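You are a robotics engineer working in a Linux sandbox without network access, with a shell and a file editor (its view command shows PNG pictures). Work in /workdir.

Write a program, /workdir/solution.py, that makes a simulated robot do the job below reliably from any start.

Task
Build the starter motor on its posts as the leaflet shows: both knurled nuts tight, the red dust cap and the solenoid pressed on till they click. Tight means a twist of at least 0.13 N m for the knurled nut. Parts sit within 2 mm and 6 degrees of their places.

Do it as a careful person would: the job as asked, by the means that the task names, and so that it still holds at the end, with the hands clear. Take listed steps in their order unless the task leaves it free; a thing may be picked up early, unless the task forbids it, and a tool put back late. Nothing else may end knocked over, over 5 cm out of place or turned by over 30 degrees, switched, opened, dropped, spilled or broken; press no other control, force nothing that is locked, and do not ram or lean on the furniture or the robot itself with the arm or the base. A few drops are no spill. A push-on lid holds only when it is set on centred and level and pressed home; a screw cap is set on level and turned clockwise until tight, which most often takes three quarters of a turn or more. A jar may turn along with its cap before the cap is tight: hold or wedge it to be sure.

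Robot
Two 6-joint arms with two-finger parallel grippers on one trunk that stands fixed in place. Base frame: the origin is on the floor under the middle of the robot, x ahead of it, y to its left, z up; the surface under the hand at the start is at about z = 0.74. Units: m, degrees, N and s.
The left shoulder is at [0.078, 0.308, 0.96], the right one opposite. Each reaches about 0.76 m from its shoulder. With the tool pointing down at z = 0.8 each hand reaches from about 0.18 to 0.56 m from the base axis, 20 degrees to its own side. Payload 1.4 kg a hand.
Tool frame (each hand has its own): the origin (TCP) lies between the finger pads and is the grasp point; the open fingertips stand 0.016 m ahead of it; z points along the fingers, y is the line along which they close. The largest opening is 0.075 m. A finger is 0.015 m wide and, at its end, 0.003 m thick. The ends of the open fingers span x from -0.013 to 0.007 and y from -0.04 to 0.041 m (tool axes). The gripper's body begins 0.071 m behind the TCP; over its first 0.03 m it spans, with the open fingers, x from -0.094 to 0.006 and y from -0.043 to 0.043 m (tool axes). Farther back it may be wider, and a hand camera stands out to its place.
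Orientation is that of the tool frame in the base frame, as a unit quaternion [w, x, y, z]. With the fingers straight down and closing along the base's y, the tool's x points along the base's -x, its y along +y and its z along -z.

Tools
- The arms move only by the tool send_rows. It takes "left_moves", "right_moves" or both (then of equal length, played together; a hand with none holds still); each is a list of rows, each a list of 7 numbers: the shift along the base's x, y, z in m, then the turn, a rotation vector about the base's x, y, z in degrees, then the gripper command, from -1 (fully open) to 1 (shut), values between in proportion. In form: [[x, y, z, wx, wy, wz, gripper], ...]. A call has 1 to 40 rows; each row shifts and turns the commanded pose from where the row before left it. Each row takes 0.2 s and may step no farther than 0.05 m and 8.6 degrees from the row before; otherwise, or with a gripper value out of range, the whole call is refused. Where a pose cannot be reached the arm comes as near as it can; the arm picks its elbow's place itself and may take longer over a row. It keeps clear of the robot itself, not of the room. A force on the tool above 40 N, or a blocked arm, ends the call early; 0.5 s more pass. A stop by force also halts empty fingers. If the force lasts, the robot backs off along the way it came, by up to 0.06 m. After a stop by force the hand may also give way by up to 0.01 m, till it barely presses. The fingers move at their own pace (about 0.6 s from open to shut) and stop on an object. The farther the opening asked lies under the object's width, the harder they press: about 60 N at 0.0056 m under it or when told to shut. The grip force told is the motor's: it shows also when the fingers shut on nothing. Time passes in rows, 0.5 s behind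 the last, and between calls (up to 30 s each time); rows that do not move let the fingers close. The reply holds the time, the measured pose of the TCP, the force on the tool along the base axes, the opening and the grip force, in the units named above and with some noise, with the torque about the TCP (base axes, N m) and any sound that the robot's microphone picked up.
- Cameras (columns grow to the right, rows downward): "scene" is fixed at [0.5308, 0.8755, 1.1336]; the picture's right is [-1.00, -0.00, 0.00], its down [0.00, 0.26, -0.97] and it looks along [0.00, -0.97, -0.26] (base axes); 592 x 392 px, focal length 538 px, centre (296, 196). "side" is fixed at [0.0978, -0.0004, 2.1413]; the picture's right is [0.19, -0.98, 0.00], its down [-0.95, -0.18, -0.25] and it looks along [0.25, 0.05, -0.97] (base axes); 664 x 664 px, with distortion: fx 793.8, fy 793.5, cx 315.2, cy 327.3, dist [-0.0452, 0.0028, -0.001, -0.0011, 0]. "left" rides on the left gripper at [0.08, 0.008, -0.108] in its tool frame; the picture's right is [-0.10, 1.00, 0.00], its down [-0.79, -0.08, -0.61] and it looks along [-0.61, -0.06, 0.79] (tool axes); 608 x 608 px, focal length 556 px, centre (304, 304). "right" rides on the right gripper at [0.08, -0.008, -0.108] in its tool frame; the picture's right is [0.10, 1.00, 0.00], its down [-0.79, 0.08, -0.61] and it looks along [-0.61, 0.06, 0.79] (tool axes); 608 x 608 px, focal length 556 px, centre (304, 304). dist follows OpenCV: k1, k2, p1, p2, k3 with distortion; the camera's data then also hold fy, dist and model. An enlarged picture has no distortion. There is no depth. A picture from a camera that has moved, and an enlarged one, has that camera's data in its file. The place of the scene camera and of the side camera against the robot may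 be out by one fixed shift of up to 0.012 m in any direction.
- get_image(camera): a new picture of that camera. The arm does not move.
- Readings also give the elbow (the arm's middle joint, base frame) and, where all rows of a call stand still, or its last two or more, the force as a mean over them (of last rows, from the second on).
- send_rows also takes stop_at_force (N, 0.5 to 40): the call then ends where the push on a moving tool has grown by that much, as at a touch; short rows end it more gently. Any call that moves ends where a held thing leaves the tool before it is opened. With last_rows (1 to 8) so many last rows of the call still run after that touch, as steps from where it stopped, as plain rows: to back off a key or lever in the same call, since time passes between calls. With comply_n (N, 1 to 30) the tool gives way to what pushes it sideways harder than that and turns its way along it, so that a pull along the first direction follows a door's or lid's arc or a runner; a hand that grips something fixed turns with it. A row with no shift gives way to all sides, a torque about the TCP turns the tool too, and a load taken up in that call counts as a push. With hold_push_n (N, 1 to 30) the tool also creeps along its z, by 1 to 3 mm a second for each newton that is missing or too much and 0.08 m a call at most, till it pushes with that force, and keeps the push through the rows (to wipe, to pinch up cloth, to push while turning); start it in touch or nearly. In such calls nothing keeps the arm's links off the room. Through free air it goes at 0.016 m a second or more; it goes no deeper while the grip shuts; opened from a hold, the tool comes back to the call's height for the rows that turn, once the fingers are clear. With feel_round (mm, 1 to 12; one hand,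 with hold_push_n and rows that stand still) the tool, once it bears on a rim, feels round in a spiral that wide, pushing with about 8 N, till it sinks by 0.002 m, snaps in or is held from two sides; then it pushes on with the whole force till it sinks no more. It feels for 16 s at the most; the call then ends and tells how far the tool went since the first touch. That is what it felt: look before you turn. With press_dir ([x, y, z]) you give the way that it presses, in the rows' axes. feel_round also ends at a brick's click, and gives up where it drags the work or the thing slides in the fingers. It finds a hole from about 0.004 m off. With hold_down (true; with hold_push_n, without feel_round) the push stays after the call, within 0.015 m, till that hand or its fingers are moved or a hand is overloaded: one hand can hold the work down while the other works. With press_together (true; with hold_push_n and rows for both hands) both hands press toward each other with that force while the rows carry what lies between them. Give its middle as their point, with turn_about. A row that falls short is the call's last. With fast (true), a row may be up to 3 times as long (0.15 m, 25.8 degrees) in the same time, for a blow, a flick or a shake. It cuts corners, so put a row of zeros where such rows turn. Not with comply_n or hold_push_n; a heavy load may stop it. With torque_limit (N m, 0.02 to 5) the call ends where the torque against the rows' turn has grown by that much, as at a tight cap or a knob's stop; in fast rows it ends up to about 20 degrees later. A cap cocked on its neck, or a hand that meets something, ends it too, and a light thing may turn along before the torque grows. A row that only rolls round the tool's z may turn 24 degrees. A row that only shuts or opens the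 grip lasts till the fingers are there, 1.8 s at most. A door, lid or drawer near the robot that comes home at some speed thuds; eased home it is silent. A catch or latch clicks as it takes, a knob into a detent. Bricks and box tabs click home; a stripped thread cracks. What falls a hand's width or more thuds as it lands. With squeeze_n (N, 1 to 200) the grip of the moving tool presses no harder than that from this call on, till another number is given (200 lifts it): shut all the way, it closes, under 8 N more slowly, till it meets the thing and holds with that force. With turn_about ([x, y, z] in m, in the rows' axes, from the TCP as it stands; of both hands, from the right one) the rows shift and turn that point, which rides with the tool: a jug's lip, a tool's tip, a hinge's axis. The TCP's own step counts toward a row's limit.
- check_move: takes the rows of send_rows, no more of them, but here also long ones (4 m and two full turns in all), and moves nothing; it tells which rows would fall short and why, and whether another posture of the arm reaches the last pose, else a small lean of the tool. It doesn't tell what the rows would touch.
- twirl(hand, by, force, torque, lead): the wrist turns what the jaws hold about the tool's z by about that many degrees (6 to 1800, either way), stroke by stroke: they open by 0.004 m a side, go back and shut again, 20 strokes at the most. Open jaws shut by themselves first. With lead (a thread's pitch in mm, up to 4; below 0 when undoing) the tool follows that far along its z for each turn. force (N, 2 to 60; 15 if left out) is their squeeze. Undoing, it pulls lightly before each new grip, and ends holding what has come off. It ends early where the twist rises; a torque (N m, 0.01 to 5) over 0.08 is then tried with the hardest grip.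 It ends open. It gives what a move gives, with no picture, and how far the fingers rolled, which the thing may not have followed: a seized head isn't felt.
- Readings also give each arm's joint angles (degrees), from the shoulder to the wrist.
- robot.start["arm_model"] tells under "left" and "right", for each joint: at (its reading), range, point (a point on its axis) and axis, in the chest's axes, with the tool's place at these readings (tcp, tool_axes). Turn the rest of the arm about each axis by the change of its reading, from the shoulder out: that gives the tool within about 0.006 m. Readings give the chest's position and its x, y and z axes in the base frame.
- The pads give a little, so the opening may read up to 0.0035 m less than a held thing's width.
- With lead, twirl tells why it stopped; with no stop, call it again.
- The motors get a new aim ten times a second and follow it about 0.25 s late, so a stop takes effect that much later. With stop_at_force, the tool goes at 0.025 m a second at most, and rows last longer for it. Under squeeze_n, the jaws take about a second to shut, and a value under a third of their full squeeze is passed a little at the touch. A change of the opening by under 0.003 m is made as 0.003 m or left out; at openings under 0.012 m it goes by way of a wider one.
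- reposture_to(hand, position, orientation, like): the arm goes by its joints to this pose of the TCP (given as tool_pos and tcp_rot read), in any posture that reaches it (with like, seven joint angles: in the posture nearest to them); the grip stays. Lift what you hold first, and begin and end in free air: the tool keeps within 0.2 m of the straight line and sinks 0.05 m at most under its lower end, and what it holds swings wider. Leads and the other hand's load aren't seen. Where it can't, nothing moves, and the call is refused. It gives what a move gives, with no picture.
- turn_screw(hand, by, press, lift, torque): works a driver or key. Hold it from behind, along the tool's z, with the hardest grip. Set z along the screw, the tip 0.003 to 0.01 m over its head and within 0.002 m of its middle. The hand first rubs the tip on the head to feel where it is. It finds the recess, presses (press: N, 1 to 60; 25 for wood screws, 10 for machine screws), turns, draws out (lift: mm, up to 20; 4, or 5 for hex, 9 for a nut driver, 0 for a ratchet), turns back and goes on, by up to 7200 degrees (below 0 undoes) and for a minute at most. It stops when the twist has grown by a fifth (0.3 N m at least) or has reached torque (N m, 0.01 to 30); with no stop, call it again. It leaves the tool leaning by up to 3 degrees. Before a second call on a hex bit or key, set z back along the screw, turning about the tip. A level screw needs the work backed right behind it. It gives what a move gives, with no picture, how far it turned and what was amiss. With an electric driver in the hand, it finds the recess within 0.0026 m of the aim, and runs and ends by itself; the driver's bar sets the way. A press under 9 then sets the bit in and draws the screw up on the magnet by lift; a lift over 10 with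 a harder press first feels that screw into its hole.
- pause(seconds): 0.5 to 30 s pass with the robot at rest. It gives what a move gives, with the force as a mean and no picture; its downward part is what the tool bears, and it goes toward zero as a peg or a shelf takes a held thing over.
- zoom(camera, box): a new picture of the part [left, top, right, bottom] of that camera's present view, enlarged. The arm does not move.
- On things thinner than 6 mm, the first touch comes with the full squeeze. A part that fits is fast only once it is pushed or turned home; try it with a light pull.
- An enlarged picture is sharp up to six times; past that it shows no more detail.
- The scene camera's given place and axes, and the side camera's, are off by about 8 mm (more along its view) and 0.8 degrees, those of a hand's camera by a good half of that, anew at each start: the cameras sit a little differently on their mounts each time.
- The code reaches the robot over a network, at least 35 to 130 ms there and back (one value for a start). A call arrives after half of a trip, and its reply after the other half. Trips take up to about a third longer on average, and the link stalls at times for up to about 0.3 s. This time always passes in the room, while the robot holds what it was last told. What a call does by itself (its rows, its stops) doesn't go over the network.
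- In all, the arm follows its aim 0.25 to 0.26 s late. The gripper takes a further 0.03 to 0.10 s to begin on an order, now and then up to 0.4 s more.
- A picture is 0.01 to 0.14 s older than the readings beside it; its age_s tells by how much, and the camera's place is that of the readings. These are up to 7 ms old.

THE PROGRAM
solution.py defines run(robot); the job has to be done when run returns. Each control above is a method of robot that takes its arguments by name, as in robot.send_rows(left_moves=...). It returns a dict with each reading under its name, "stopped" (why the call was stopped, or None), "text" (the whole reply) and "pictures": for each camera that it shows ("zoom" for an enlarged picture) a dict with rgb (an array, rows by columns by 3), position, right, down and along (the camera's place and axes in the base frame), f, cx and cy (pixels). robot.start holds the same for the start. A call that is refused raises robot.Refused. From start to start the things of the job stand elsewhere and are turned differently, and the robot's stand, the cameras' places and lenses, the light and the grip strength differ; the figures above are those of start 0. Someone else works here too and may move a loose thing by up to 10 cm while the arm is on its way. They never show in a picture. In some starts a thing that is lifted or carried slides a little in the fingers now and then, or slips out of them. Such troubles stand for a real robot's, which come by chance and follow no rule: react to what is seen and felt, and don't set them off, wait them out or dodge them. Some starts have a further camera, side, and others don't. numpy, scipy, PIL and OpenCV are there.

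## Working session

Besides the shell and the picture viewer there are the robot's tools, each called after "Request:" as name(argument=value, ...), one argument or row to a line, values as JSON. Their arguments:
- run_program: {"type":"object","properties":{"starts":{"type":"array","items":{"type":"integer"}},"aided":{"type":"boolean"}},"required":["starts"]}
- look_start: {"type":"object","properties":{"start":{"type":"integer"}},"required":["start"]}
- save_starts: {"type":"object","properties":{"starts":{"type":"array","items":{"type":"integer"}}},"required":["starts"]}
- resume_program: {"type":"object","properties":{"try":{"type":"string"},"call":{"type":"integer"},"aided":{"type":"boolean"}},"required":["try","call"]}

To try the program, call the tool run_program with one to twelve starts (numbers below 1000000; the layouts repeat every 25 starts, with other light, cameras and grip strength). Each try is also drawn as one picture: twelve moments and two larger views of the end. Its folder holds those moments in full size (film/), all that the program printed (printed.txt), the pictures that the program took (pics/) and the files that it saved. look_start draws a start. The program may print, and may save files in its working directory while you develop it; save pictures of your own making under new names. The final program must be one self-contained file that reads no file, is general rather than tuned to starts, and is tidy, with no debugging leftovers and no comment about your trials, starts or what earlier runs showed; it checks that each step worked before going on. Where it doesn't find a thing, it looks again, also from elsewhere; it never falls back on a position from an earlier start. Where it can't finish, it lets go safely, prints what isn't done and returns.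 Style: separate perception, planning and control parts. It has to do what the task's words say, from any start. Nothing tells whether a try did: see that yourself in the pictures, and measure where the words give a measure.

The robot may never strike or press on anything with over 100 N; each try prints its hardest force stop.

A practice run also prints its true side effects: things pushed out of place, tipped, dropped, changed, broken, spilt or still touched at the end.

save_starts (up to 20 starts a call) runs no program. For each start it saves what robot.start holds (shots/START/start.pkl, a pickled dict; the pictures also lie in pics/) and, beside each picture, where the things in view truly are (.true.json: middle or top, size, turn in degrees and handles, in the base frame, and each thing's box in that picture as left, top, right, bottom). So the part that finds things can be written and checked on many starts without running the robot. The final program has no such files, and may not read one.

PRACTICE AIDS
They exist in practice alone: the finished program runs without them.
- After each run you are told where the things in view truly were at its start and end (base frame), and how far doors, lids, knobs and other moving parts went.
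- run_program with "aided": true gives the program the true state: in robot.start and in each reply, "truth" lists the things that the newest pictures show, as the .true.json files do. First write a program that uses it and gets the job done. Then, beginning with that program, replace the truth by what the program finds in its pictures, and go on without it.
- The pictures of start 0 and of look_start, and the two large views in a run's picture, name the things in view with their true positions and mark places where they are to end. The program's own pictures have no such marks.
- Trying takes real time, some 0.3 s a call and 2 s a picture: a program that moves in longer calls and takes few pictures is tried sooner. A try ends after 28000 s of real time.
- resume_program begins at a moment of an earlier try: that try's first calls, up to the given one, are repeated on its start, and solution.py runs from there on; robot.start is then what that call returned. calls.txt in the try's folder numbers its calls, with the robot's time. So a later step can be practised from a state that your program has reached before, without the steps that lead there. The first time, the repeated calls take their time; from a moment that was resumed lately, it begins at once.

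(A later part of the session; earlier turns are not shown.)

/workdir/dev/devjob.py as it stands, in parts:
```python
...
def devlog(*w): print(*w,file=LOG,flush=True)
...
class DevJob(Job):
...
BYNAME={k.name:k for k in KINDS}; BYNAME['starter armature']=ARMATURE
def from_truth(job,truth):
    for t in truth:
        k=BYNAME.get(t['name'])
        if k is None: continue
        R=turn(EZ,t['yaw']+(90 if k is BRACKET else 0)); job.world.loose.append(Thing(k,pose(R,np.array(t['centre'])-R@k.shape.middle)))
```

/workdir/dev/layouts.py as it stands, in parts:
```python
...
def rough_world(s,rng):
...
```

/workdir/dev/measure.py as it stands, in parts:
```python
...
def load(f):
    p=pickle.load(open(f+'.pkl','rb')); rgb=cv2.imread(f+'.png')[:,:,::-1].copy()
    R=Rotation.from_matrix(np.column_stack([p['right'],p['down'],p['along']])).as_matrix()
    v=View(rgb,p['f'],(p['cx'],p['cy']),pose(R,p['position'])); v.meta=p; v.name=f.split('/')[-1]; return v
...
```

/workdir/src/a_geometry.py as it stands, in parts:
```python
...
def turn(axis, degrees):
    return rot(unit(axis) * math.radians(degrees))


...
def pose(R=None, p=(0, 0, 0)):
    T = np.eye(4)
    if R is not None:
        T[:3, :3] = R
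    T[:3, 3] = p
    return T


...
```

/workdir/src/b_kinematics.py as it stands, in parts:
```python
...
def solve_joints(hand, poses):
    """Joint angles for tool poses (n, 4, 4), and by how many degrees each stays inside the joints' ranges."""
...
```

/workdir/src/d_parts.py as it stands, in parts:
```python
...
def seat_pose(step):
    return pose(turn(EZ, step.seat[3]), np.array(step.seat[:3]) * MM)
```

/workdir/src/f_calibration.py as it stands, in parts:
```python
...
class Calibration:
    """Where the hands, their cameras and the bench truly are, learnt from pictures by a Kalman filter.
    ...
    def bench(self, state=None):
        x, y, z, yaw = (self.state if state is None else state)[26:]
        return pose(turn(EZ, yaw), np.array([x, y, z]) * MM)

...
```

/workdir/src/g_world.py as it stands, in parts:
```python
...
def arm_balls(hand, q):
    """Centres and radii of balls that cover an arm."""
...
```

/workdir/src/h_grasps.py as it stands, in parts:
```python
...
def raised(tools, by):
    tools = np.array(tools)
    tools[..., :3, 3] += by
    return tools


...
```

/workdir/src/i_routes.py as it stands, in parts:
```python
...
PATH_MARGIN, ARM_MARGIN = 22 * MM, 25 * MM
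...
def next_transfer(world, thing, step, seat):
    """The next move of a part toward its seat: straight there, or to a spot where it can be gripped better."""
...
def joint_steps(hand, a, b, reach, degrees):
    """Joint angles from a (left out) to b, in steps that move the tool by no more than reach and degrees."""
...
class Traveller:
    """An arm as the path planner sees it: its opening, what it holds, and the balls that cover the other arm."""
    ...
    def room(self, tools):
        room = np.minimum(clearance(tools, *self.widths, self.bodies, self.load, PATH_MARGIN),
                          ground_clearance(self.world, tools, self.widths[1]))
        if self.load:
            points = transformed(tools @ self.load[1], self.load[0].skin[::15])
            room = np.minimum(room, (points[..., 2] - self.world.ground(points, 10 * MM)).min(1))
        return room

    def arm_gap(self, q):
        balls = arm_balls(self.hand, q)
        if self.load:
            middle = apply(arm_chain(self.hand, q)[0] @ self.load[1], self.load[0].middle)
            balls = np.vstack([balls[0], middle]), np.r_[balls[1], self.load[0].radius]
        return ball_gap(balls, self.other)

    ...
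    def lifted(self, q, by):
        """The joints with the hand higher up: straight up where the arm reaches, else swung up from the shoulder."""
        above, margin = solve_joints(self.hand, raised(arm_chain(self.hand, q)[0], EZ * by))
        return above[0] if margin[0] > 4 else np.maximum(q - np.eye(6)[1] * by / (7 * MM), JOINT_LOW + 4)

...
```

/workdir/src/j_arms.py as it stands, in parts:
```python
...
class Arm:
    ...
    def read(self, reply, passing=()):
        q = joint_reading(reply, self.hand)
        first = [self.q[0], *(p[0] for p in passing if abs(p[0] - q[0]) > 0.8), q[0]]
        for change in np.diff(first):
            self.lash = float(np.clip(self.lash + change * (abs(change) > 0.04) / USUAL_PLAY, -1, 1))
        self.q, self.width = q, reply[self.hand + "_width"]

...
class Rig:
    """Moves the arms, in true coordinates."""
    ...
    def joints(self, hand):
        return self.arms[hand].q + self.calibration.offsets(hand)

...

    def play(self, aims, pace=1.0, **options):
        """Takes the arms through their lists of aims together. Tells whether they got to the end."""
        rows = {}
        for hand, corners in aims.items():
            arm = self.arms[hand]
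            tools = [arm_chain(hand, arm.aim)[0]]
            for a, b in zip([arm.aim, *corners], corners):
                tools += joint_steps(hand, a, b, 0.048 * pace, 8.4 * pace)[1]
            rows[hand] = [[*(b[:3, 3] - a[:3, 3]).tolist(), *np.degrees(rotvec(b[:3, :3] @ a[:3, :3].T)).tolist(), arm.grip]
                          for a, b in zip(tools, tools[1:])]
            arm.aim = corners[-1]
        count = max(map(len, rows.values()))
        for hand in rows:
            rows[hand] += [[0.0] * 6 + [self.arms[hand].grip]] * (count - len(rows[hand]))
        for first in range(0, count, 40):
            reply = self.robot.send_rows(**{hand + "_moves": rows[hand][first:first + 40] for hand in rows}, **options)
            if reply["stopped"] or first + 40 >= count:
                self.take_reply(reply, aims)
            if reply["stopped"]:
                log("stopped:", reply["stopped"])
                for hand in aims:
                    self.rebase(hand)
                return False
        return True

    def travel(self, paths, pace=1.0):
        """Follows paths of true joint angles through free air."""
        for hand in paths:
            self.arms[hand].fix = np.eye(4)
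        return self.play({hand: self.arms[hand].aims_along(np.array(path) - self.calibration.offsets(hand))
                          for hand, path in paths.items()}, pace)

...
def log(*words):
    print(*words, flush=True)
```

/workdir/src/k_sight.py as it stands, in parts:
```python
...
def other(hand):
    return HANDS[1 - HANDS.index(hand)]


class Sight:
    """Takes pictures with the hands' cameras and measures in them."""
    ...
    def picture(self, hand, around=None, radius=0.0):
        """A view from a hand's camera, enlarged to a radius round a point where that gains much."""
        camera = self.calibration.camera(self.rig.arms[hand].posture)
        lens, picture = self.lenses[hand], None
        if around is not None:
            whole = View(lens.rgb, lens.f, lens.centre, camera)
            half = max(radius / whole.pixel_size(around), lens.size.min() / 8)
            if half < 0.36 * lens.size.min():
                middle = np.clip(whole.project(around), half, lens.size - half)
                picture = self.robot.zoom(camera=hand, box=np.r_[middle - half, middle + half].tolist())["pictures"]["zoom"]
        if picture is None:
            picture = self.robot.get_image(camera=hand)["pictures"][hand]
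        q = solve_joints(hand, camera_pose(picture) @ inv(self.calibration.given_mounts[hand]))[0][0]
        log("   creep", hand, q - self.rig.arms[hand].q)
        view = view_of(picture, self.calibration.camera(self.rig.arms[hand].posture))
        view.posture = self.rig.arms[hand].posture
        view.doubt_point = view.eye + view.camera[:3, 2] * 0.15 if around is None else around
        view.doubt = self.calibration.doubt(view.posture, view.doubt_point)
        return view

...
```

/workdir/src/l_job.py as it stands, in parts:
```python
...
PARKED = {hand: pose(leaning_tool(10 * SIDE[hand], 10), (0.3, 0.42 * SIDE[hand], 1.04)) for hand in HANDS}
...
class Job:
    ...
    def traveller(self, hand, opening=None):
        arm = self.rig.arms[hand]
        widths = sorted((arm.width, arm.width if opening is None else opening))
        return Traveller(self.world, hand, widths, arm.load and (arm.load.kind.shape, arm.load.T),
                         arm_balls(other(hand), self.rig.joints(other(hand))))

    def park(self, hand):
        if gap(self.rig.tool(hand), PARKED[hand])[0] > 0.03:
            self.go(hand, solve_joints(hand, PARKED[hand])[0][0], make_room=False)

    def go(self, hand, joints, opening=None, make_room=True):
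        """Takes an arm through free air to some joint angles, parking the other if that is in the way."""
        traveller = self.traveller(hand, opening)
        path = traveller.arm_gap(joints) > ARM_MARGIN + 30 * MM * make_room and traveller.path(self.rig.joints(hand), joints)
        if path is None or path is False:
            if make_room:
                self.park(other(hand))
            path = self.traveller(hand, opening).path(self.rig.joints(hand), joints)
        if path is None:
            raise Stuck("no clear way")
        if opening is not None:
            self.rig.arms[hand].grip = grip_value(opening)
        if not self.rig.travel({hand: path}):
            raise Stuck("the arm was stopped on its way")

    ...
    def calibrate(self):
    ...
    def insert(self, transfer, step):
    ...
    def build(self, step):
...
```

Request:
run_program(
  starts=[12],
  aided=true,
)

```text
start 12: the program ran to its end; ended at 35 s after 20 calls; force stops 0; side effects: st drive is still touched; picture: runs/015_start12/film.png
truly, at the start (base frame, m): pinion drive middle [0.624, 0.023, 0.761], turned -26.0 degrees; shift fork middle [0.6, 0.102, 0.76], turned 170.0 degrees; ring gear middle [0.332, 0.312, 0.762], turned 48.0 degrees; planet carrier middle [0.458, -0.085, 0.785], turned -14.0 degrees; planet gear middle [0.65, -0.07, 0.744], turned -172.0 degrees; planet gear middle [0.577, 0.041, 0.756], turned 63.0 degrees; planet gear middle [0.276, -0.086, 0.744], turned 23.0 degrees; gear cover plate middle [0.637, 0.171, 0.746], turned -16.0 degrees; starter armature middle [0.29, 0.138, 0.791], turned 11.0 degrees; field frame middle [0.552, 0.268, 0.792], turned -90.0 degrees; brush plate middle [0.395, 0.151, 0.759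], turned -155.0 degrees; end bracket middle [0.438, 0.314, 0.764], turned -174.0 degrees; solenoid plunger middle [0.304, -0.274, 0.762], turned -178.0 degrees; return spring middle [0.563, -0.14, 0.763], turned -96.0 degrees; knurled nut middle [0.508, -0.102, 0.758], turned -40.0 degrees; knurled nut middle [0.276, -0.179, 0.746], turned 28.0 degrees
truly, at the end (base frame, m): pinion drive middle [0.614, 0.014, 0.794], turned -27.0 degrees; shift fork middle [0.6, 0.102, 0.76], turned 170.0 degrees; ring gear middle [0.332, 0.312, 0.762], turned 48.0 degrees; planet carrier middle [0.458, -0.085, 0.785], turned -14.0 degrees; planet gear middle [0.65, -0.07, 0.744], turned -172.0 degrees; planet gear middle [0.577, 0.041, 0.756], turned 63.0 degrees; planet gear middle [0.276, -0.086, 0.744], turned 23.0 degrees; gear cover plate middle [0.637, 0.171, 0.746], turned -16.0 degrees; starter armature middle [0.29, 0.138, 0.791], turned 11.0 degrees; field frame middle [0.552, 0.268, 0.792], turned -90.0 degrees; brush plate middle [0.395, 0.151, 0.759], turned -155.0 degrees; end bracket middle [0.438, 0.314, 0.764], turned -174.0 degrees; solenoid plunger middle [0.304, -0.274, 0.762], turned -178.0 degrees; return spring middle [0.563, -0.14, 0.763], turned -96.0 degrees; knurled nut middle [0.508, -0.102, 0.758], turned -40.0 degrees; knurled nut middle [0.276, -0.179, 0.746], turned 28.0 degrees
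~~~~~~~~~^^^^^^
  File "/workdir/src/l_job.py", line 261, in build
    return self.insert(transfer, step)
           ~~~~~~~~~~~^^^^^^^^^^^^^^^^
  File "/workdir/src/l_job.py", line 191, in insert
    self.go_to(hand, raised(hover, EZ * self.rise(hand, hover)))
    ~~~~~~~~~~^^^^^^^^^^^^^^^^^^^^^^^^^^^^^^^^^^^^^^^^^^^^^^^^^^
  File "/workdir/src/l_job.py", line 69, in go_to
    self.go(hand, solve_joints(hand, tool)[0][0], opening)
    ~~~~~~~^^^^^^^^^^^^^^^^^^^^^^^^^^^^^^^^^^^^^^^^^^^^^^^
  File "/workdir/src/l_job.py", line 62, in go
    raise Stuck("no clear way")
l_job.Stuck: no clear way
```

```bash
cd /workdir && cat runs/015_start12/notes.txt | cut -c1-230 | head -120
```

```text
fingers left True
fingers right True
   creep left [ 0.06  0.06 -0.    0.02  0.11 -0.08]
housing left 0.79 1473.0
   creep left [ 0.07  0.   -0.1   0.18 -0.05 -0.01]
housing left 0.78 1672.0
   creep left [ 0.05  0.03 -0.07  0.11 -0.06  0.  ]
housing left 0.81 1458.0
   creep right [ 0.07  0.02 -0.03  0.04 -0.04 -0.08]
housing right 0.76 1497.0
   creep right [-0.06  0.1  -0.1   0.14  0.03 -0.14]
housing right 0.8 1666.0
   creep right [ 0.09 -0.15  0.11 -0.02  0.03  0.09]
housing right 0.79 1480.0
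[  0.22  -0.23   0.92   0.18   0.51  -1.18  -0.     1.72  -0.23   1.86   0.13   0.16   0.13   0.7   -0.24   0.94  -0.39   0.89  -0.06  -0.13   5.5    2.26  -2.78   0.04   0.01   0.11 423.46  57.48
 751.25   0.77]
== pinion drive right cost 2.9 tilt 60 lift 0.013000000000000001 direct t 21.9
   creep right [ 0.04 -0.25  0.44 -0.27  0.02  0.05]
  1 29.6 pick score [0.74] n [196] moved [-1.77  4.56  0.21  0.03 -0.18  0.  ]
  2 31.9 at grip miss [ 0.46  0.01  0.1  -0.18  0.17  0.14]
  3 33.8 shut width 0.0214 miss [-0.43 -0.81 -0.76 -0.68  0.36  0.2 ]
Traceback (most recent call last):
  File "solution.py", line 8, in run
    job.build(step); devlog('real',time.time()-t0)
    ~~~~~~~~~^^^^^^
  File "/workdir/src/l_job.py", line 261, in build
    return self.insert(transfer, step)
           ~~~~~~~~~~~^^^^^^^^^^^^^^^^
  File "/workdir/src/l_job.py", line 191, in insert
    self.go_to(hand, raised(hover, EZ * self.rise(hand, hover)))
    ~~~~~~~~~~^^^^^^^^^^^^^^^^^^^^^^^^^^^^^^^^^^^^^^^^^^^^^^^^^^
  File "/workdir/src/l_job.py", line 69, in go_to
    self.go(hand, solve_joints(hand, tool)[0][0], opening)
    ~~~~~~~^^^^^^^^^^^^^^^^^^^^^^^^^^^^^^^^^^^^^^^^^^^^^^^
  File "/workdir/src/l_job.py", line 62, in go
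    raise Stuck("no clear way")
l_job.Stuck: no clear way
```

```bash
cd /workdir && cat >> dev/devjob.py <<'E'
import copyreg
def kind_named(n): return BYNAME[n]
copyreg.pickle(Kind,lambda k:(kind_named,(k.name,)))
def dump(job,name,**more):
    w=job.world; sh=w._shape; w._shape=(-1,None)
    pickle.dump(dict(world=w,arms=job.rig.arms,cal=job.calibration.__dict__,lenses=job.sight.lenses,reply={k:v for k,v in job.rig.reply.items() if k!='pictures'},count=job.count,**more),open(name,'wb')); w._shape=sh
def restore(name,robot=None):
    d=pickle.load(open(name,'rb')); job=DevJob.__new__(DevJob); job.robot=robot; job.count=d['count']
    job.calibration=Calibration.__new__(Calibration); job.calibration.__dict__=d['cal']
    job.rig=Rig.__new__(Rig); job.rig.__dict__.update(robot=robot,calibration=job.calibration,reply=d['reply'],arms=d['arms'])
    job.world=d['world']; job.sight=Sight.__new__(Sight); job.sight.__dict__.update(robot=robot,rig=job.rig,calibration=job.calibration,lenses=d['lenses'],world=job.world)
    job.saved=d; return job
class Counting:
    """wraps the robot, counts calls"""
    def __init__(s,robot,n=0): s._r=robot; s.start=robot.start; s.Refused=robot.Refused; s.n=n; s.real=0
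    def __getattr__(s,k):
        f=getattr(s._r,k)
        def g(**kw):
            t=time.time(); r=f(**kw); s.n+=1; s.real+=time.time()-t; s.last=r; return r
        return g
E
cat > solution.py <<'E'
import sys; sys.path.insert(0,'/workdir/dev')
from devjob import *
def run(robot):
    robot=Counting(robot); job=DevJob(robot); t0=time.time()
    try:
        job.calibrate(); from_truth(job,robot.start['truth'])
        for i,step in enumerate(STEPS[:4]):
            dump(job,f's{i}.pkl',call=robot.n); devlog('STEP',i,'call',robot.n,'real %.0f in calls %.0f'%(time.time()-t0,robot.real))
            job.build(step)
    except Exception:
        devlog(traceback.format_exc()); dump(job,'crash.pkl',call=robot.n)
E
python3 - <<'E'
s=open('src/k_sight.py').read()
s=s.replace('''        log("   creep", hand, q - self.rig.arms[hand].q)
''','''        if np.abs(q - self.rig.arms[hand].q).max() > 0.2:
            log("   creep", hand, q - self.rig.arms[hand].q)
''')
open('src/k_sight.py','w').write(s)
s=open('src/j_arms.py').read()
s=s.replace("def play(self, aims, pace=1.0, **options):","def play(self, aims, pace=1.0, rest=0, **options):")
s=s.replace("count = max(map(len, rows.values()))","count = max(map(len, rows.values())) + rest")
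s=s.replace("for hand, path in paths.items()}, pace)","for hand, path in paths.items()}, pace, rest=2)")
open('src/j_arms.py','w').write(s)
s=open('src/l_job.py').read()
s=s.replace('''        path = traveller.arm_gap(joints) > ARM_MARGIN + 30 * MM * make_room and traveller.path(self.rig.joints(hand), joints)
        if path is None or path is False:
            if make_room:
                self.park(other(hand))
            path = self.traveller(hand, opening).path(self.rig.joints(hand), joints)
        if path is None:
''','''        crowded = make_room and traveller.arm_gap(joints) < ARM_MARGIN + 30 * MM
        path = None if crowded else traveller.path(self.rig.joints(hand), joints)
        if path is None and make_room:
            self.park(other(hand))
            path = self.traveller(hand, opening).path(self.rig.joints(hand), joints)
        if path is None:
            self.goal = joints
''')
open('src/l_job.py','w').write(s)
E
cat > scratch/d1.py <<'E'
import sys,os; sys.path.insert(0,'/workdir/dev'); os.chdir('/workdir/scratch')
from devjob import *
import layouts
w=layouts.rough_world(12,np.random.default_rng(0)); w.bench=pose(turn(EZ,.77),[.42346,.05748,.75125]); th=w.loose[0]; print(th.kind.name)
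tr=next_transfer(w,th,STEPS[0],w.bench@seat_pose(STEPS[0])); w.loose.remove(th)
G=tr.source.grips.tools[tr.take.index]; a=raised(th.T@G,EZ*.03); b=raised(tr.target.tools[tr.give.index],EZ*.06)
t=Traveller(w,tr.hand,(.022,.022),(PINION.shape,inv(G)),arm_balls('left',solve_joints('left',PARKED['left'])[0][0]))
qa,qb=solve_joints(tr.hand,[a,b])[0]; print(qa,qb,t.room(np.array([a,b])),t.arm_gap(qa),t.arm_gap(qb)); t0=time.time(); print(t.path(qa,qb),time.time()-t0)
C=[qa,t.lifted(qa,.19),t.lifted(qb,.19),qb]; print(np.array(C))
for p,q in zip(C,C[1:]):
    J,T=joint_steps(tr.hand,p,q,.018,6); print(t.room(np.array(T))*1e3, np.array(T)[:,2,3])
E
python3 scratch/d1.py
```

```text
pinion drive
[ 28.74   56.17   78.906 -14.972  85.446  -2.636] [ 34.78   28.538 113.414 -14.541  55.386 -23.484] [0.004 0.012] 0.41101373624039317 0.322308303848723
None 2.3002076148986816
[[ 28.74   56.17   78.906 -14.972  85.446  -2.636]
 [ 28.74   43.894  56.314  19.897  85.446  -2.636]
 [ 34.78   15.922  85.091  26.399  55.386 -23.484]
 [ 34.78   28.538 113.414 -14.541  55.386 -23.484]]
[ 8.786 18.919 22.    22.    22.    22.    22.    22.    22.    22.    22.    22.   ] [0.832 0.848 0.863 0.879 0.895 0.911 0.927 0.943 0.959 0.975 0.991 1.008]
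[22. 22. 22. 22. 22. 22. 22. 22. 22. 22. 22. 22.] [1.013 1.018 1.023 1.028 1.033 1.037 1.041 1.045 1.049 1.053 1.056 1.06 ]
[22.    22.    22.    22.    11.205  5.725  6.025  6.856  8.294 10.432 13.351 12.312] [1.043 1.027 1.01  0.994 0.978 0.961 0.945 0.93  0.914 0.899 0.884 0.87 ]
```

```bash
cd /workdir; ls; wc -l src/*.py dev/*.py
```

```text
dev
pics
runs
scratch
shots
solution.py
src
start0
tools
   102 src/a_geometry.py
    78 src/b_kinematics.py
   244 src/c_solids.py
   150 src/d_parts.py
   240 src/e_fitting.py
   113 src/f_calibration.py
   144 src/g_world.py
   184 src/h_grasps.py
   174 src/i_routes.py
   177 src/j_arms.py
   110 src/k_sight.py
   263 src/l_job.py
    56 dev/devjob.py
    24 dev/layouts.py
    51 dev/measure.py
    59 dev/simple.py
  2169 total
```

```bash
cd /workdir; cat src/a_geometry.py src/b_kinematics.py src/c_solids.py
```

```text
import copy
import functools
import itertools
import math

import cv2
import numpy as np
from scipy.spatial.transform import Rotation

MM = 1e-3
EX, EY, EZ = np.eye(3)


def unit(v):
    v = np.asarray(v, float)
    return v / max(np.linalg.norm(v), 1e-12)


def cross(a, b):
    return np.array([a[1] * b[2] - a[2] * b[1], a[2] * b[0] - a[0] * b[2], a[0] * b[1] - a[1] * b[0]])


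def rot(vector):
    """Rotation matrix of a rotation vector in radians."""
    return cv2.Rodrigues(np.asarray(vector, float))[0]


def turn(axis, degrees):
    return rot(unit(axis) * math.radians(degrees))


def rotvec(R):
    return Rotation.from_matrix(R).as_rotvec()


def pose(R=None, p=(0, 0, 0)):
    T = np.eye(4)
    if R is not None:
        T[:3, :3] = R
    T[:3, 3] = p
    return T


def inv(T):
    return pose(T[:3, :3].T, -T[:3, :3].T @ T[:3, 3])


def apply(T, points):
    return np.asarray(points) @ T[:3, :3].T + T[:3, 3]


def shifted(T, by):
    return pose(T[:3, :3], T[:3, 3] + by)


def turned_about(T, R, point):
    return pose(R @ T[:3, :3], point + R @ (T[:3, 3] - point))


def angle_between(a, b):
    return math.degrees(math.atan2(np.linalg.norm(cross(a, b)), np.dot(a, b)))


def aligning(a, b):
    """The smallest rotation that takes direction a to direction b."""
    axis = cross(a, b)
    if np.linalg.norm(axis) < 1e-9:
        axis = cross(a, EX if abs(unit(a)[0]) < 0.9 else EY)
    return turn(axis, angle_between(a, b))


def frame_from(z, x):
    z = unit(z)
    y = unit(cross(z, x))
    return np.column_stack([cross(y, z), y, z])


def gap(A, B):
    """Distance (m) and angle (degrees) between two poses."""
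    return np.linalg.norm(A[:3, 3] - B[:3, 3]), math.degrees(np.linalg.norm(rotvec(A[:3, :3] @ B[:3, :3].T)))


def blend(A, B, s):
    R = rot(s * rotvec(B[:3, :3] @ A[:3, :3].T)) @ A[:3, :3]
    return pose(R, A[:3, 3] + s * (B[:3, 3] - A[:3, 3]))


def heading(degrees):
    return np.array([math.cos(math.radians(degrees)), math.sin(math.radians(degrees)), 0.0])


def yaw_of(v):
    return math.degrees(math.atan2(v[1], v[0]))


def wrap(degrees, period=360.0):
    return (degrees + period / 2) % period - period / 2


def upright(T, point):
    """The pose stood straight up about one of its own points."""
    return turned_about(T, aligning(T[:3, 2], EZ), apply(T, point))
from a_geometry import *

HANDS = ("left", "right")
SIDE = {"left": 1.0, "right": -1.0}
SHOULDER = np.array([0.06, 0.3, 0.96])
SHOULDER_OUT, UPPER_ARM, FOREARM, FOREARM_BEND, WRIST_LINK = 0.02, 0.264, 0.25224, 13.76, 0.074
WRIST_IN_TOOL = np.array([-0.044, 0.0, -0.1663])
JOINT_LOW = np.array([-148.0, -88.0, 2.0, -88.0, 2.0, -118.0])
JOINT_HIGH = np.array([173.0, 118.0, 175.0, 88.0, 178.0, 118.0])


def arm_chain(hand, q):
    """Tool pose, and a point on the axis and the axis of each of the six joints."""
    side = SIDE[hand]
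    out = heading(-side * q[0])
    normal = cross(EZ, out)

    def leaning(degrees):
        return out * math.sin(math.radians(degrees)) + EZ * math.cos(math.radians(degrees))

    base = SHOULDER * [1, side, 1]
    shoulder = base + SHOULDER_OUT * out
    elbow = shoulder + UPPER_ARM * leaning(q[1])
    wrist = elbow + FOREARM * leaning(q[1] + q[2] - FOREARM_BEND)
    link = leaning(q[1] + q[2] + q[3])
    hinge = wrist + WRIST_LINK * link
    hinge_axis = side * cross(link, normal)
    R = turn(hinge_axis, q[4] - 90) @ np.column_stack([cross(normal, link), normal, link])
    roll_axis = -side * R[:, 2]
    R = turn(roll_axis, q[5]) @ R
    points = np.array([base, shoulder, elbow, wrist, hinge, hinge])
    axes = np.array([-side * EZ, normal, normal, normal, hinge_axis, roll_axis])
    return pose(R, hinge - R @ WRIST_IN_TOOL), points, axes


def solve_joints(hand, poses):
    """Joint angles for tool poses (n, 4, 4), and by how many degrees each stays inside the joints' ranges."""
    poses = np.asarray(poses).reshape(-1, 4, 4)
    side = SIDE[hand]
    x, z = poses[:, :3, 0], poses[:, :3, 2]
    hinge = poses[:, :3, 3] + poses[:, :3, :3] @ WRIST_IN_TOOL - SHOULDER * [1, side, 1]
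    yaw = np.arctan2(hinge[:, 1], hinge[:, 0])
    c, s, zero = np.cos(yaw), np.sin(yaw), np.zeros(len(yaw))
    out, normal = np.stack([c, s, zero], 1), np.stack([-s, c, zero], 1)
    pitch = np.arctan2((z * out).sum(1), z[:, 2]) % (2 * np.pi)
    swing = np.arcsin(np.clip((z * normal).sum(1), -1, 1))
    x0 = out * np.cos(pitch)[:, None] - EZ * np.sin(pitch)[:, None]
    roll = np.arctan2((np.cross(x0, x) * z).sum(1), (x0 * x).sum(1))
    r = np.hypot(hinge[:, 0], hinge[:, 1]) - SHOULDER_OUT - WRIST_LINK * np.sin(pitch)
    h = hinge[:, 2] - WRIST_LINK * np.cos(pitch)
    reach = np.hypot(r, h)
    bend = np.arccos(np.clip((reach ** 2 - UPPER_ARM ** 2 - FOREARM ** 2) / (2 * UPPER_ARM * FOREARM), -1, 1))
    lift = np.arctan2(r, h) - np.arctan2(FOREARM * np.sin(bend), UPPER_ARM + FOREARM * np.cos(bend))
    q = np.degrees(np.stack([-side * yaw, lift, bend, pitch - lift - bend, side * swing, -side * roll], 1))
    q += [0, 0, FOREARM_BEND, -FOREARM_BEND, 90, 0]
    margin = np.minimum(q - JOINT_LOW, JOINT_HIGH - q).min(1)
    return q, np.minimum(margin, (UPPER_ARM + FOREARM - reach) / MM)


def jacobian(hand, q, point):
    """Shift of a point that rides with the tool, and the tool's turn (radians), for a degree of each joint."""
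    _, points, axes = arm_chain(hand, q)
    return np.vstack([np.cross(axes, point - points).T, axes.T]) * math.pi / 180


def tool_reading(reply, hand):
    w, x, y, z = reply[hand + "_tcp_rot"]
    return pose(Rotation.from_quat([x, y, z, w]).as_matrix(), reply[hand + "_tool_pos"])


def joint_reading(reply, hand):
    """The joint angles of a reply, refined with its reading of the tool's pose."""
    q, read = np.delete(np.array(reply[hand + "_joint angles"], float), 2), tool_reading(reply, hand)
    tool = arm_chain(hand, q)[0]
    weights = np.repeat([1 / (0.1 * MM), 1 / 1e-3], 3)
    miss = np.r_[read[:3, 3] - tool[:3, 3], rotvec(read[:3, :3] @ tool[:3, :3].T)] * weights
    rates = jacobian(hand, q, tool[:3, 3]) * weights[:, None]
    return q + np.linalg.solve(rates.T @ rates + np.eye(6) / 0.04 ** 2, rates.T @ miss)
from a_geometry import *
from scipy.spatial import ConvexHull

SKIN = 0.06 * MM


class Tube:
    """A cylinder along z, in mm. Bevels: outer bottom, outer top, inner bottom, inner top.

    notch is the (heading, half angle) of a sector that shows no edges; rough is how uneven the wall is."""

    def __init__(self, r, z0, z1, paint, bore=0.0, bevels=(), at=(0.0, 0.0), rough=0.0, notch=(0, 0), outline=True):
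        self.r, self.z0, self.z1, self.bore = r * MM, z0 * MM, z1 * MM, bore * MM
        self.bevels = [b * MM for b in (tuple(bevels) + (0.0,) * 4)[:4]]
        self.at, self.paint, self.rough, self.outline = np.array(at) * MM, paint, rough * MM, outline
        self.notch = notch

    def placed(self, T):
        """A copy at an upright pose."""
        other = copy.copy(self)
        other.at, other.z0, other.z1 = apply(T, [*self.at, 0])[:2], self.z0 + T[2, 3], self.z1 + T[2, 3]
        other.notch = self.notch[0] + yaw_of(T[:3, 0]), self.notch[1]
        return other

    def profile(self):
        low, high, low_in, high_in = self.bevels
        r, bore, z0, z1 = self.r, self.bore, self.z0, self.z1
        corners = np.array([(bore + low_in, z0), (r - low, z0), (r, z0 + low), (r, z1 - high), (r - high, z1),
                            (bore + high_in, z1), (bore, z1 - high_in), (bore, z0 + low_in)])
        return corners[np.linalg.norm(corners - np.roll(corners, 1, 0), axis=1) > 1e-9]

    def edges(self):
        corners = self.profile()
        for before, (r, z), after in zip(np.roll(corners, 1, 0), corners, np.roll(corners, -1, 0)):
            if r > 0:
                count = int(np.clip(4 * math.sqrt(r / MM), 7, 22)) * 4
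                a = (np.arange(count) + 0.5) * 2 * np.pi / count
                a = a[np.abs(wrap(np.degrees(a) - self.notch[0])) >= self.notch[1]]
                out = np.stack([np.cos(a), np.sin(a), 0 * a], 1)
                faces = [out * d[1] - EZ * d[0] for d in (unit((r, z) - before), unit(after - (r, z)))]
                rough = self.rough if r > (self.r + self.bore) / 2 else 0.0
                yield out * r + [*self.at, z], np.cross(EZ, out), *faces, rough

    def cores(self):
        low, high, low_in, high_in = self.bevels
        hole = self.bore + SKIN if self.bore else 0.0
        ends, inner = max(low, high), max(low_in, high_in)
        yield (*self.at, self.r - SKIN, hole, self.z0 + max(low, low_in) + SKIN, self.z1 - max(high, high_in) - SKIN)
        if ends or inner:
            yield (*self.at, self.r - ends - SKIN, hole + inner, self.z0 + SKIN, self.z1 - SKIN)

    def surface(self):
        corners = self.profile()
        for a, b in zip(corners, np.roll(corners, -1, 0)):
            for r, z in np.linspace(a, b, int(np.linalg.norm(b - a) / (4 * MM)) + 1, endpoint=False):
                if r > 0 and np.linalg.norm(b - a) > 1.5 * MM:
                    t = np.linspace(0, 2 * np.pi, int(r / (0.65 * MM)) + 4, endpoint=False)
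                    yield np.stack([r * np.cos(t), r * np.sin(t), z + 0 * t], 1) + [*self.at, 0]


class Block:
    """A convex solid between two matching outlines, in mm."""

    def __init__(self, bottom, top, paint, outline=True):
        self.bottom, self.top = np.array(bottom, float) * MM, np.array(top, float) * MM
        self.paint, self.outline = paint, outline
        self.planes = np.unique(ConvexHull(np.vstack([self.bottom, self.top])).equations.round(7), axis=0)

    def placed(self, T):
        return Block(apply(T, self.bottom) / MM, apply(T, self.top) / MM, self.paint, self.outline)

    def lines(self):
        yield from zip(self.bottom, np.roll(self.bottom, -1, 0))
        yield from zip(self.top, np.roll(self.top, -1, 0))
        yield from zip(self.bottom, self.top)

    def edges(self):
        for a, b in self.lines():
            length = np.linalg.norm(b - a)
            count = int(np.clip(length / (1.6 * MM), 1, 10 + length / (8 * MM)))
            points = a + np.outer((np.arange(count) + 0.5) / count, b - a)
            faces = self.planes[np.argsort(-(self.planes[:, :3] @ (a + b) / 2 + self.planes[:, 3]))[:2], :3]
            yield points, *(np.tile(v, (count, 1)) for v in (unit(b - a), *faces)), 0.0

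    def surface(self):
        for a, b in self.lines():
            yield np.linspace(a, b, int(np.linalg.norm(b - a) / (5 * MM)) + 2)
        if len(self.top) == 4:
            a, b, c, d = self.top
            rows, columns = (int(np.linalg.norm(v) / (8 * MM)) + 2 for v in (d - a, b - a))
            yield np.linspace(np.linspace(a, d, rows), np.linspace(b, c, rows), columns)[1:-1, 1:-1].reshape(-1, 3)


def prism(outline, z0, z1, paint, **options):
    return Block([(x, y, z0) for x, y in outline], [(x, y, z1) for x, y in outline], paint, **options)


def box(x0, x1, y0, y1, z0, z1, paint, yaw=0.0, **options):
    corners = np.array([(x0, y0), (x1, y0), (x1, y1), (x0, y1)]) @ turn(EZ, yaw)[:2, :2].T
    return prism(corners, z0, z1, paint, **options)


class Shape:
    """A rigid body of tubes and blocks, less a slot: its edges as a camera sees them, ray hits, distances."""

    def __init__(self, solids, slot=None):
        self.solids, self.slot = solids, slot and Shape([slot])
        tubes = [s for s in solids if isinstance(s, Tube)]
        blocks = [s for s in solids if isinstance(s, Block)]
        self.walls = [s for s in tubes if s.outline]
        self.cores = np.array([c for s in tubes for c in s.cores()]).reshape(-1, 6)
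        most = max([len(s.planes) for s in blocks], default=1)
        self.planes = np.array([np.resize(s.planes, (most, 4)) for s in blocks]).reshape(-1, most, 4)
        self.paints = [s.paint for s in tubes for _ in s.cores()] + [s.paint for s in blocks]
        self.skin = np.vstack([p for s in solids for p in s.surface()])
        self.middle = (self.skin.min(0) + self.skin.max(0)) / 2
        self.radius = np.linalg.norm(self.skin - self.middle, axis=1).max() + MM
        self.girth = np.hypot(self.skin[:, 0], self.skin[:, 1]).max()
        self.ends = self.skin[:, 2].min(), self.skin[:, 2].max()
        self._edges = self._clusters = None

    def clusters(self):
        """The outer surface in patches: their middles, radii and points."""
        if self._clusters is None:
            outer = self.skin[np.abs(self.distance(self.skin)) < 0.5 * MM]
            cells = np.unique(np.floor(outer / max(self.radius / 5, 12 * MM)), axis=0, return_inverse=True)[1].ravel()
            members = [outer[cells == k] for k in range(cells.max() + 1)]
            centres = np.array([m.mean(0) for m in members])
            radii = np.array([np.linalg.norm(m - c, axis=1).max() for m, c in zip(members, centres)])
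            self._clusters = centres, radii, members
        return self._clusters

    def hull_distance(self, points):
        """Distance from the cylinder about z that just holds the shape."""
        z = points[..., 2]
        across, along = np.hypot(points[..., 0], points[..., 1]) - self.girth, np.maximum(self.ends[0] - z, z - self.ends[1])
        return np.hypot(np.maximum(across, 0), np.maximum(along, 0)) + np.minimum(np.maximum(across, along), 0)

    def edges(self):
        """Rows of point, tangent, the normals of the two faces, and roughness."""
        if self._edges is None:
            rows = np.vstack([np.c_[p, t, m, n, np.full(len(p), rough)]
                              for s in self.solids if s.outline for p, t, m, n, rough in s.edges()])
            free = [self.distance(rows[:, :3] + 0.25 * MM * rows[:, a:a + 3]
                                  - 0.1 * MM * rows[:, b:b + 3]) > SKIN for a, b in ((6, 9), (9, 6))]
            beyond = [self.distance(rows[:, :3] + 0.4 * MM * rows[:, a:a + 3]
                                    - 0.2 * MM * rows[:, b:b + 3]) < 0 for a, b in ((6, 9), (9, 6))]
            flush = [self.distance(rows[:, :3] + 0.4 * MM * rows[:, a:a + 3]
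                                   + 0.2 * MM * rows[:, b:b + 3]) > 0.1 * MM for a, b in ((6, 9), (9, 6))]
            seam = (beyond[0] & flush[0]) | (beyond[1] & flush[1])
            self._edges = rows[(free[0] | free[1]) & ~seam & (self.distance(rows[:, :3]) < 0.5 * MM)]
        return self._edges

    def limbs(self, eye):
        for s in self.walls:
            offset = eye[:2] - s.at
            far = math.hypot(*offset)
            if far > s.r * 1.05:
                z0, z1 = s.z0 + s.bevels[0], s.z1 - s.bevels[1]
                count = int(np.clip((z1 - z0) / (1.5 * MM), 1, 10 + (z1 - z0) / (6 * MM)))
                rows = np.zeros((2, count, 5))
                for k, side in enumerate((-1, 1)):
                    a = math.atan2(offset[1], offset[0]) + side * math.acos(s.r / far)
                    rows[k, :, :2] = s.at + s.r * np.array([math.cos(a), math.sin(a)])
                rows[:, :, 2] = z0 + (np.arange(count) + 0.5) / count * (z1 - z0)
                rows[:, :, 3] = s.rough / 2
                yield rows.reshape(-1, 5)

    def outline(self, eye, most=600):
        """Edge points that are in view from eye: points, tangents, roughness, and whether each is a contour."""
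        rows = self.edges()
        ray = eye - rows[:, :3]
        facing = [(ray * rows[:, k:k + 3]).sum(1) > 0 for k in (6, 9)]
        keep = facing[0] | facing[1]
        limbs = np.vstack([np.zeros((0, 5)), *self.limbs(eye)])
        points = np.vstack([rows[keep, :3], limbs[:, :3]])
        tangents = np.vstack([rows[keep, 3:6], np.tile(EZ, (len(limbs), 1))])
        rough = np.r_[rows[keep, 12], limbs[:, 3]]
        contour = np.r_[(facing[0] ^ facing[1])[keep], np.ones(len(limbs), bool)]
        pick = np.arange(len(points))
        if len(pick) > 2 * most:
            pick = np.linspace(0, len(pick) - 1, 2 * most).astype(int)
        pick = pick[np.isinf(self.cast(eye, points[pick])[0])]
        return points[pick], tangents[pick], rough[pick], contour[pick]

    def cast(self, eye, points):
        """Where (0 to 1, or inf) the rays from eye to the points first enter the shape, and which solid they hit."""
        ray = points - eye
        ray = np.where(np.abs(ray) < 1e-9, 1e-9, ray)
        entries = []
        if len(self.cores):
            cx, cy, r, bore, z0, z1 = self.cores.T
            ox, oy = eye[0] - cx, eye[1] - cy
            a = (ray[:, 0] ** 2 + ray[:, 1] ** 2)[:, None]
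            mid = -(ray[:, :1] * ox + ray[:, 1:2] * oy) / a
            miss = ox * ox + oy * oy - a * mid * mid
            outer, inner = (np.sqrt(np.maximum(v * v - miss, 0) / a) for v in (r, bore))
            ta, tb = (z0 - eye[2]) / ray[:, 2:], (z1 - eye[2]) / ray[:, 2:]
            enter = np.maximum(np.maximum(np.minimum(ta, tb), mid - outer), 0)
            leave = np.minimum(np.minimum(np.maximum(ta, tb), mid + outer), 1)
            enter = np.where(np.abs(enter - mid) < inner, mid + inner, enter)
            entries.append(np.where(enter < leave, enter, np.inf))
        if len(self.planes):
            rate = np.einsum("nk,bpk->nbp", ray, self.planes[..., :3]) + 1e-15
            t = -(self.planes[..., :3] @ eye + self.planes[..., 3] + SKIN) / rate
            enter = np.maximum(np.where(rate < 0, t, 0).max(2), 0)
            leave = np.minimum(np.where(rate > 0, t, 1).min(2), 1)
            entries.append(np.where(enter < leave, enter, np.inf))
        entries = np.hstack(entries)
        if self.slot:
            rows, solids = np.nonzero(np.isfinite(entries))
            cut_away = self.slot.distance(eye + ray[rows] * entries[rows, solids, None]) < 0
            entries[rows[cut_away], solids[cut_away]] = np.inf
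        return entries.min(1), entries.argmin(1)

    def distance(self, points):
        """Signed distance of the points from the surface, never too large."""
        nearest = np.full(len(points), np.inf)
        if len(self.cores):
            cx, cy, r, bore, z0, z1 = self.cores.T
            rho = np.hypot(points[:, :1] - cx, points[:, 1:2] - cy)
            across = np.maximum(rho - r, np.where(bore > 0, bore - rho, -1))
            along = np.maximum(z0 - points[:, 2:], points[:, 2:] - z1)
            outside = np.hypot(np.maximum(across, 0), np.maximum(along, 0))
            nearest = (outside + np.minimum(np.maximum(across, along), 0)).min(1) - SKIN
        if len(self.planes):
            heights = points @ self.planes[..., :3].reshape(-1, 3).T + self.planes[..., 3].ravel()
            nearest = np.minimum(nearest, heights.reshape(len(points), *self.planes.shape[:2]).max(2).min(1))
        return np.maximum(nearest, -self.slot.distance(points)) if self.slot else nearest


def hidden(eye, points, bodies):
    """Which points lie behind any of the bodies, each a (shape, pose)."""
    mask = np.zeros(len(points), bool)
    ray = points - eye
    length = np.linalg.norm(ray, axis=1)
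    for shape, T in bodies:
        middle = apply(T, shape.middle) - eye
        along = np.clip(ray @ middle / length ** 2, 0, 1)
        near = ~mask & (np.linalg.norm(ray * along[:, None] - middle, axis=1) < shape.radius)
        if near.any():
            back = inv(T)
            mask[near] = np.isfinite(shape.cast(apply(back, eye), apply(back, points[near]))[0])
    return mask
```

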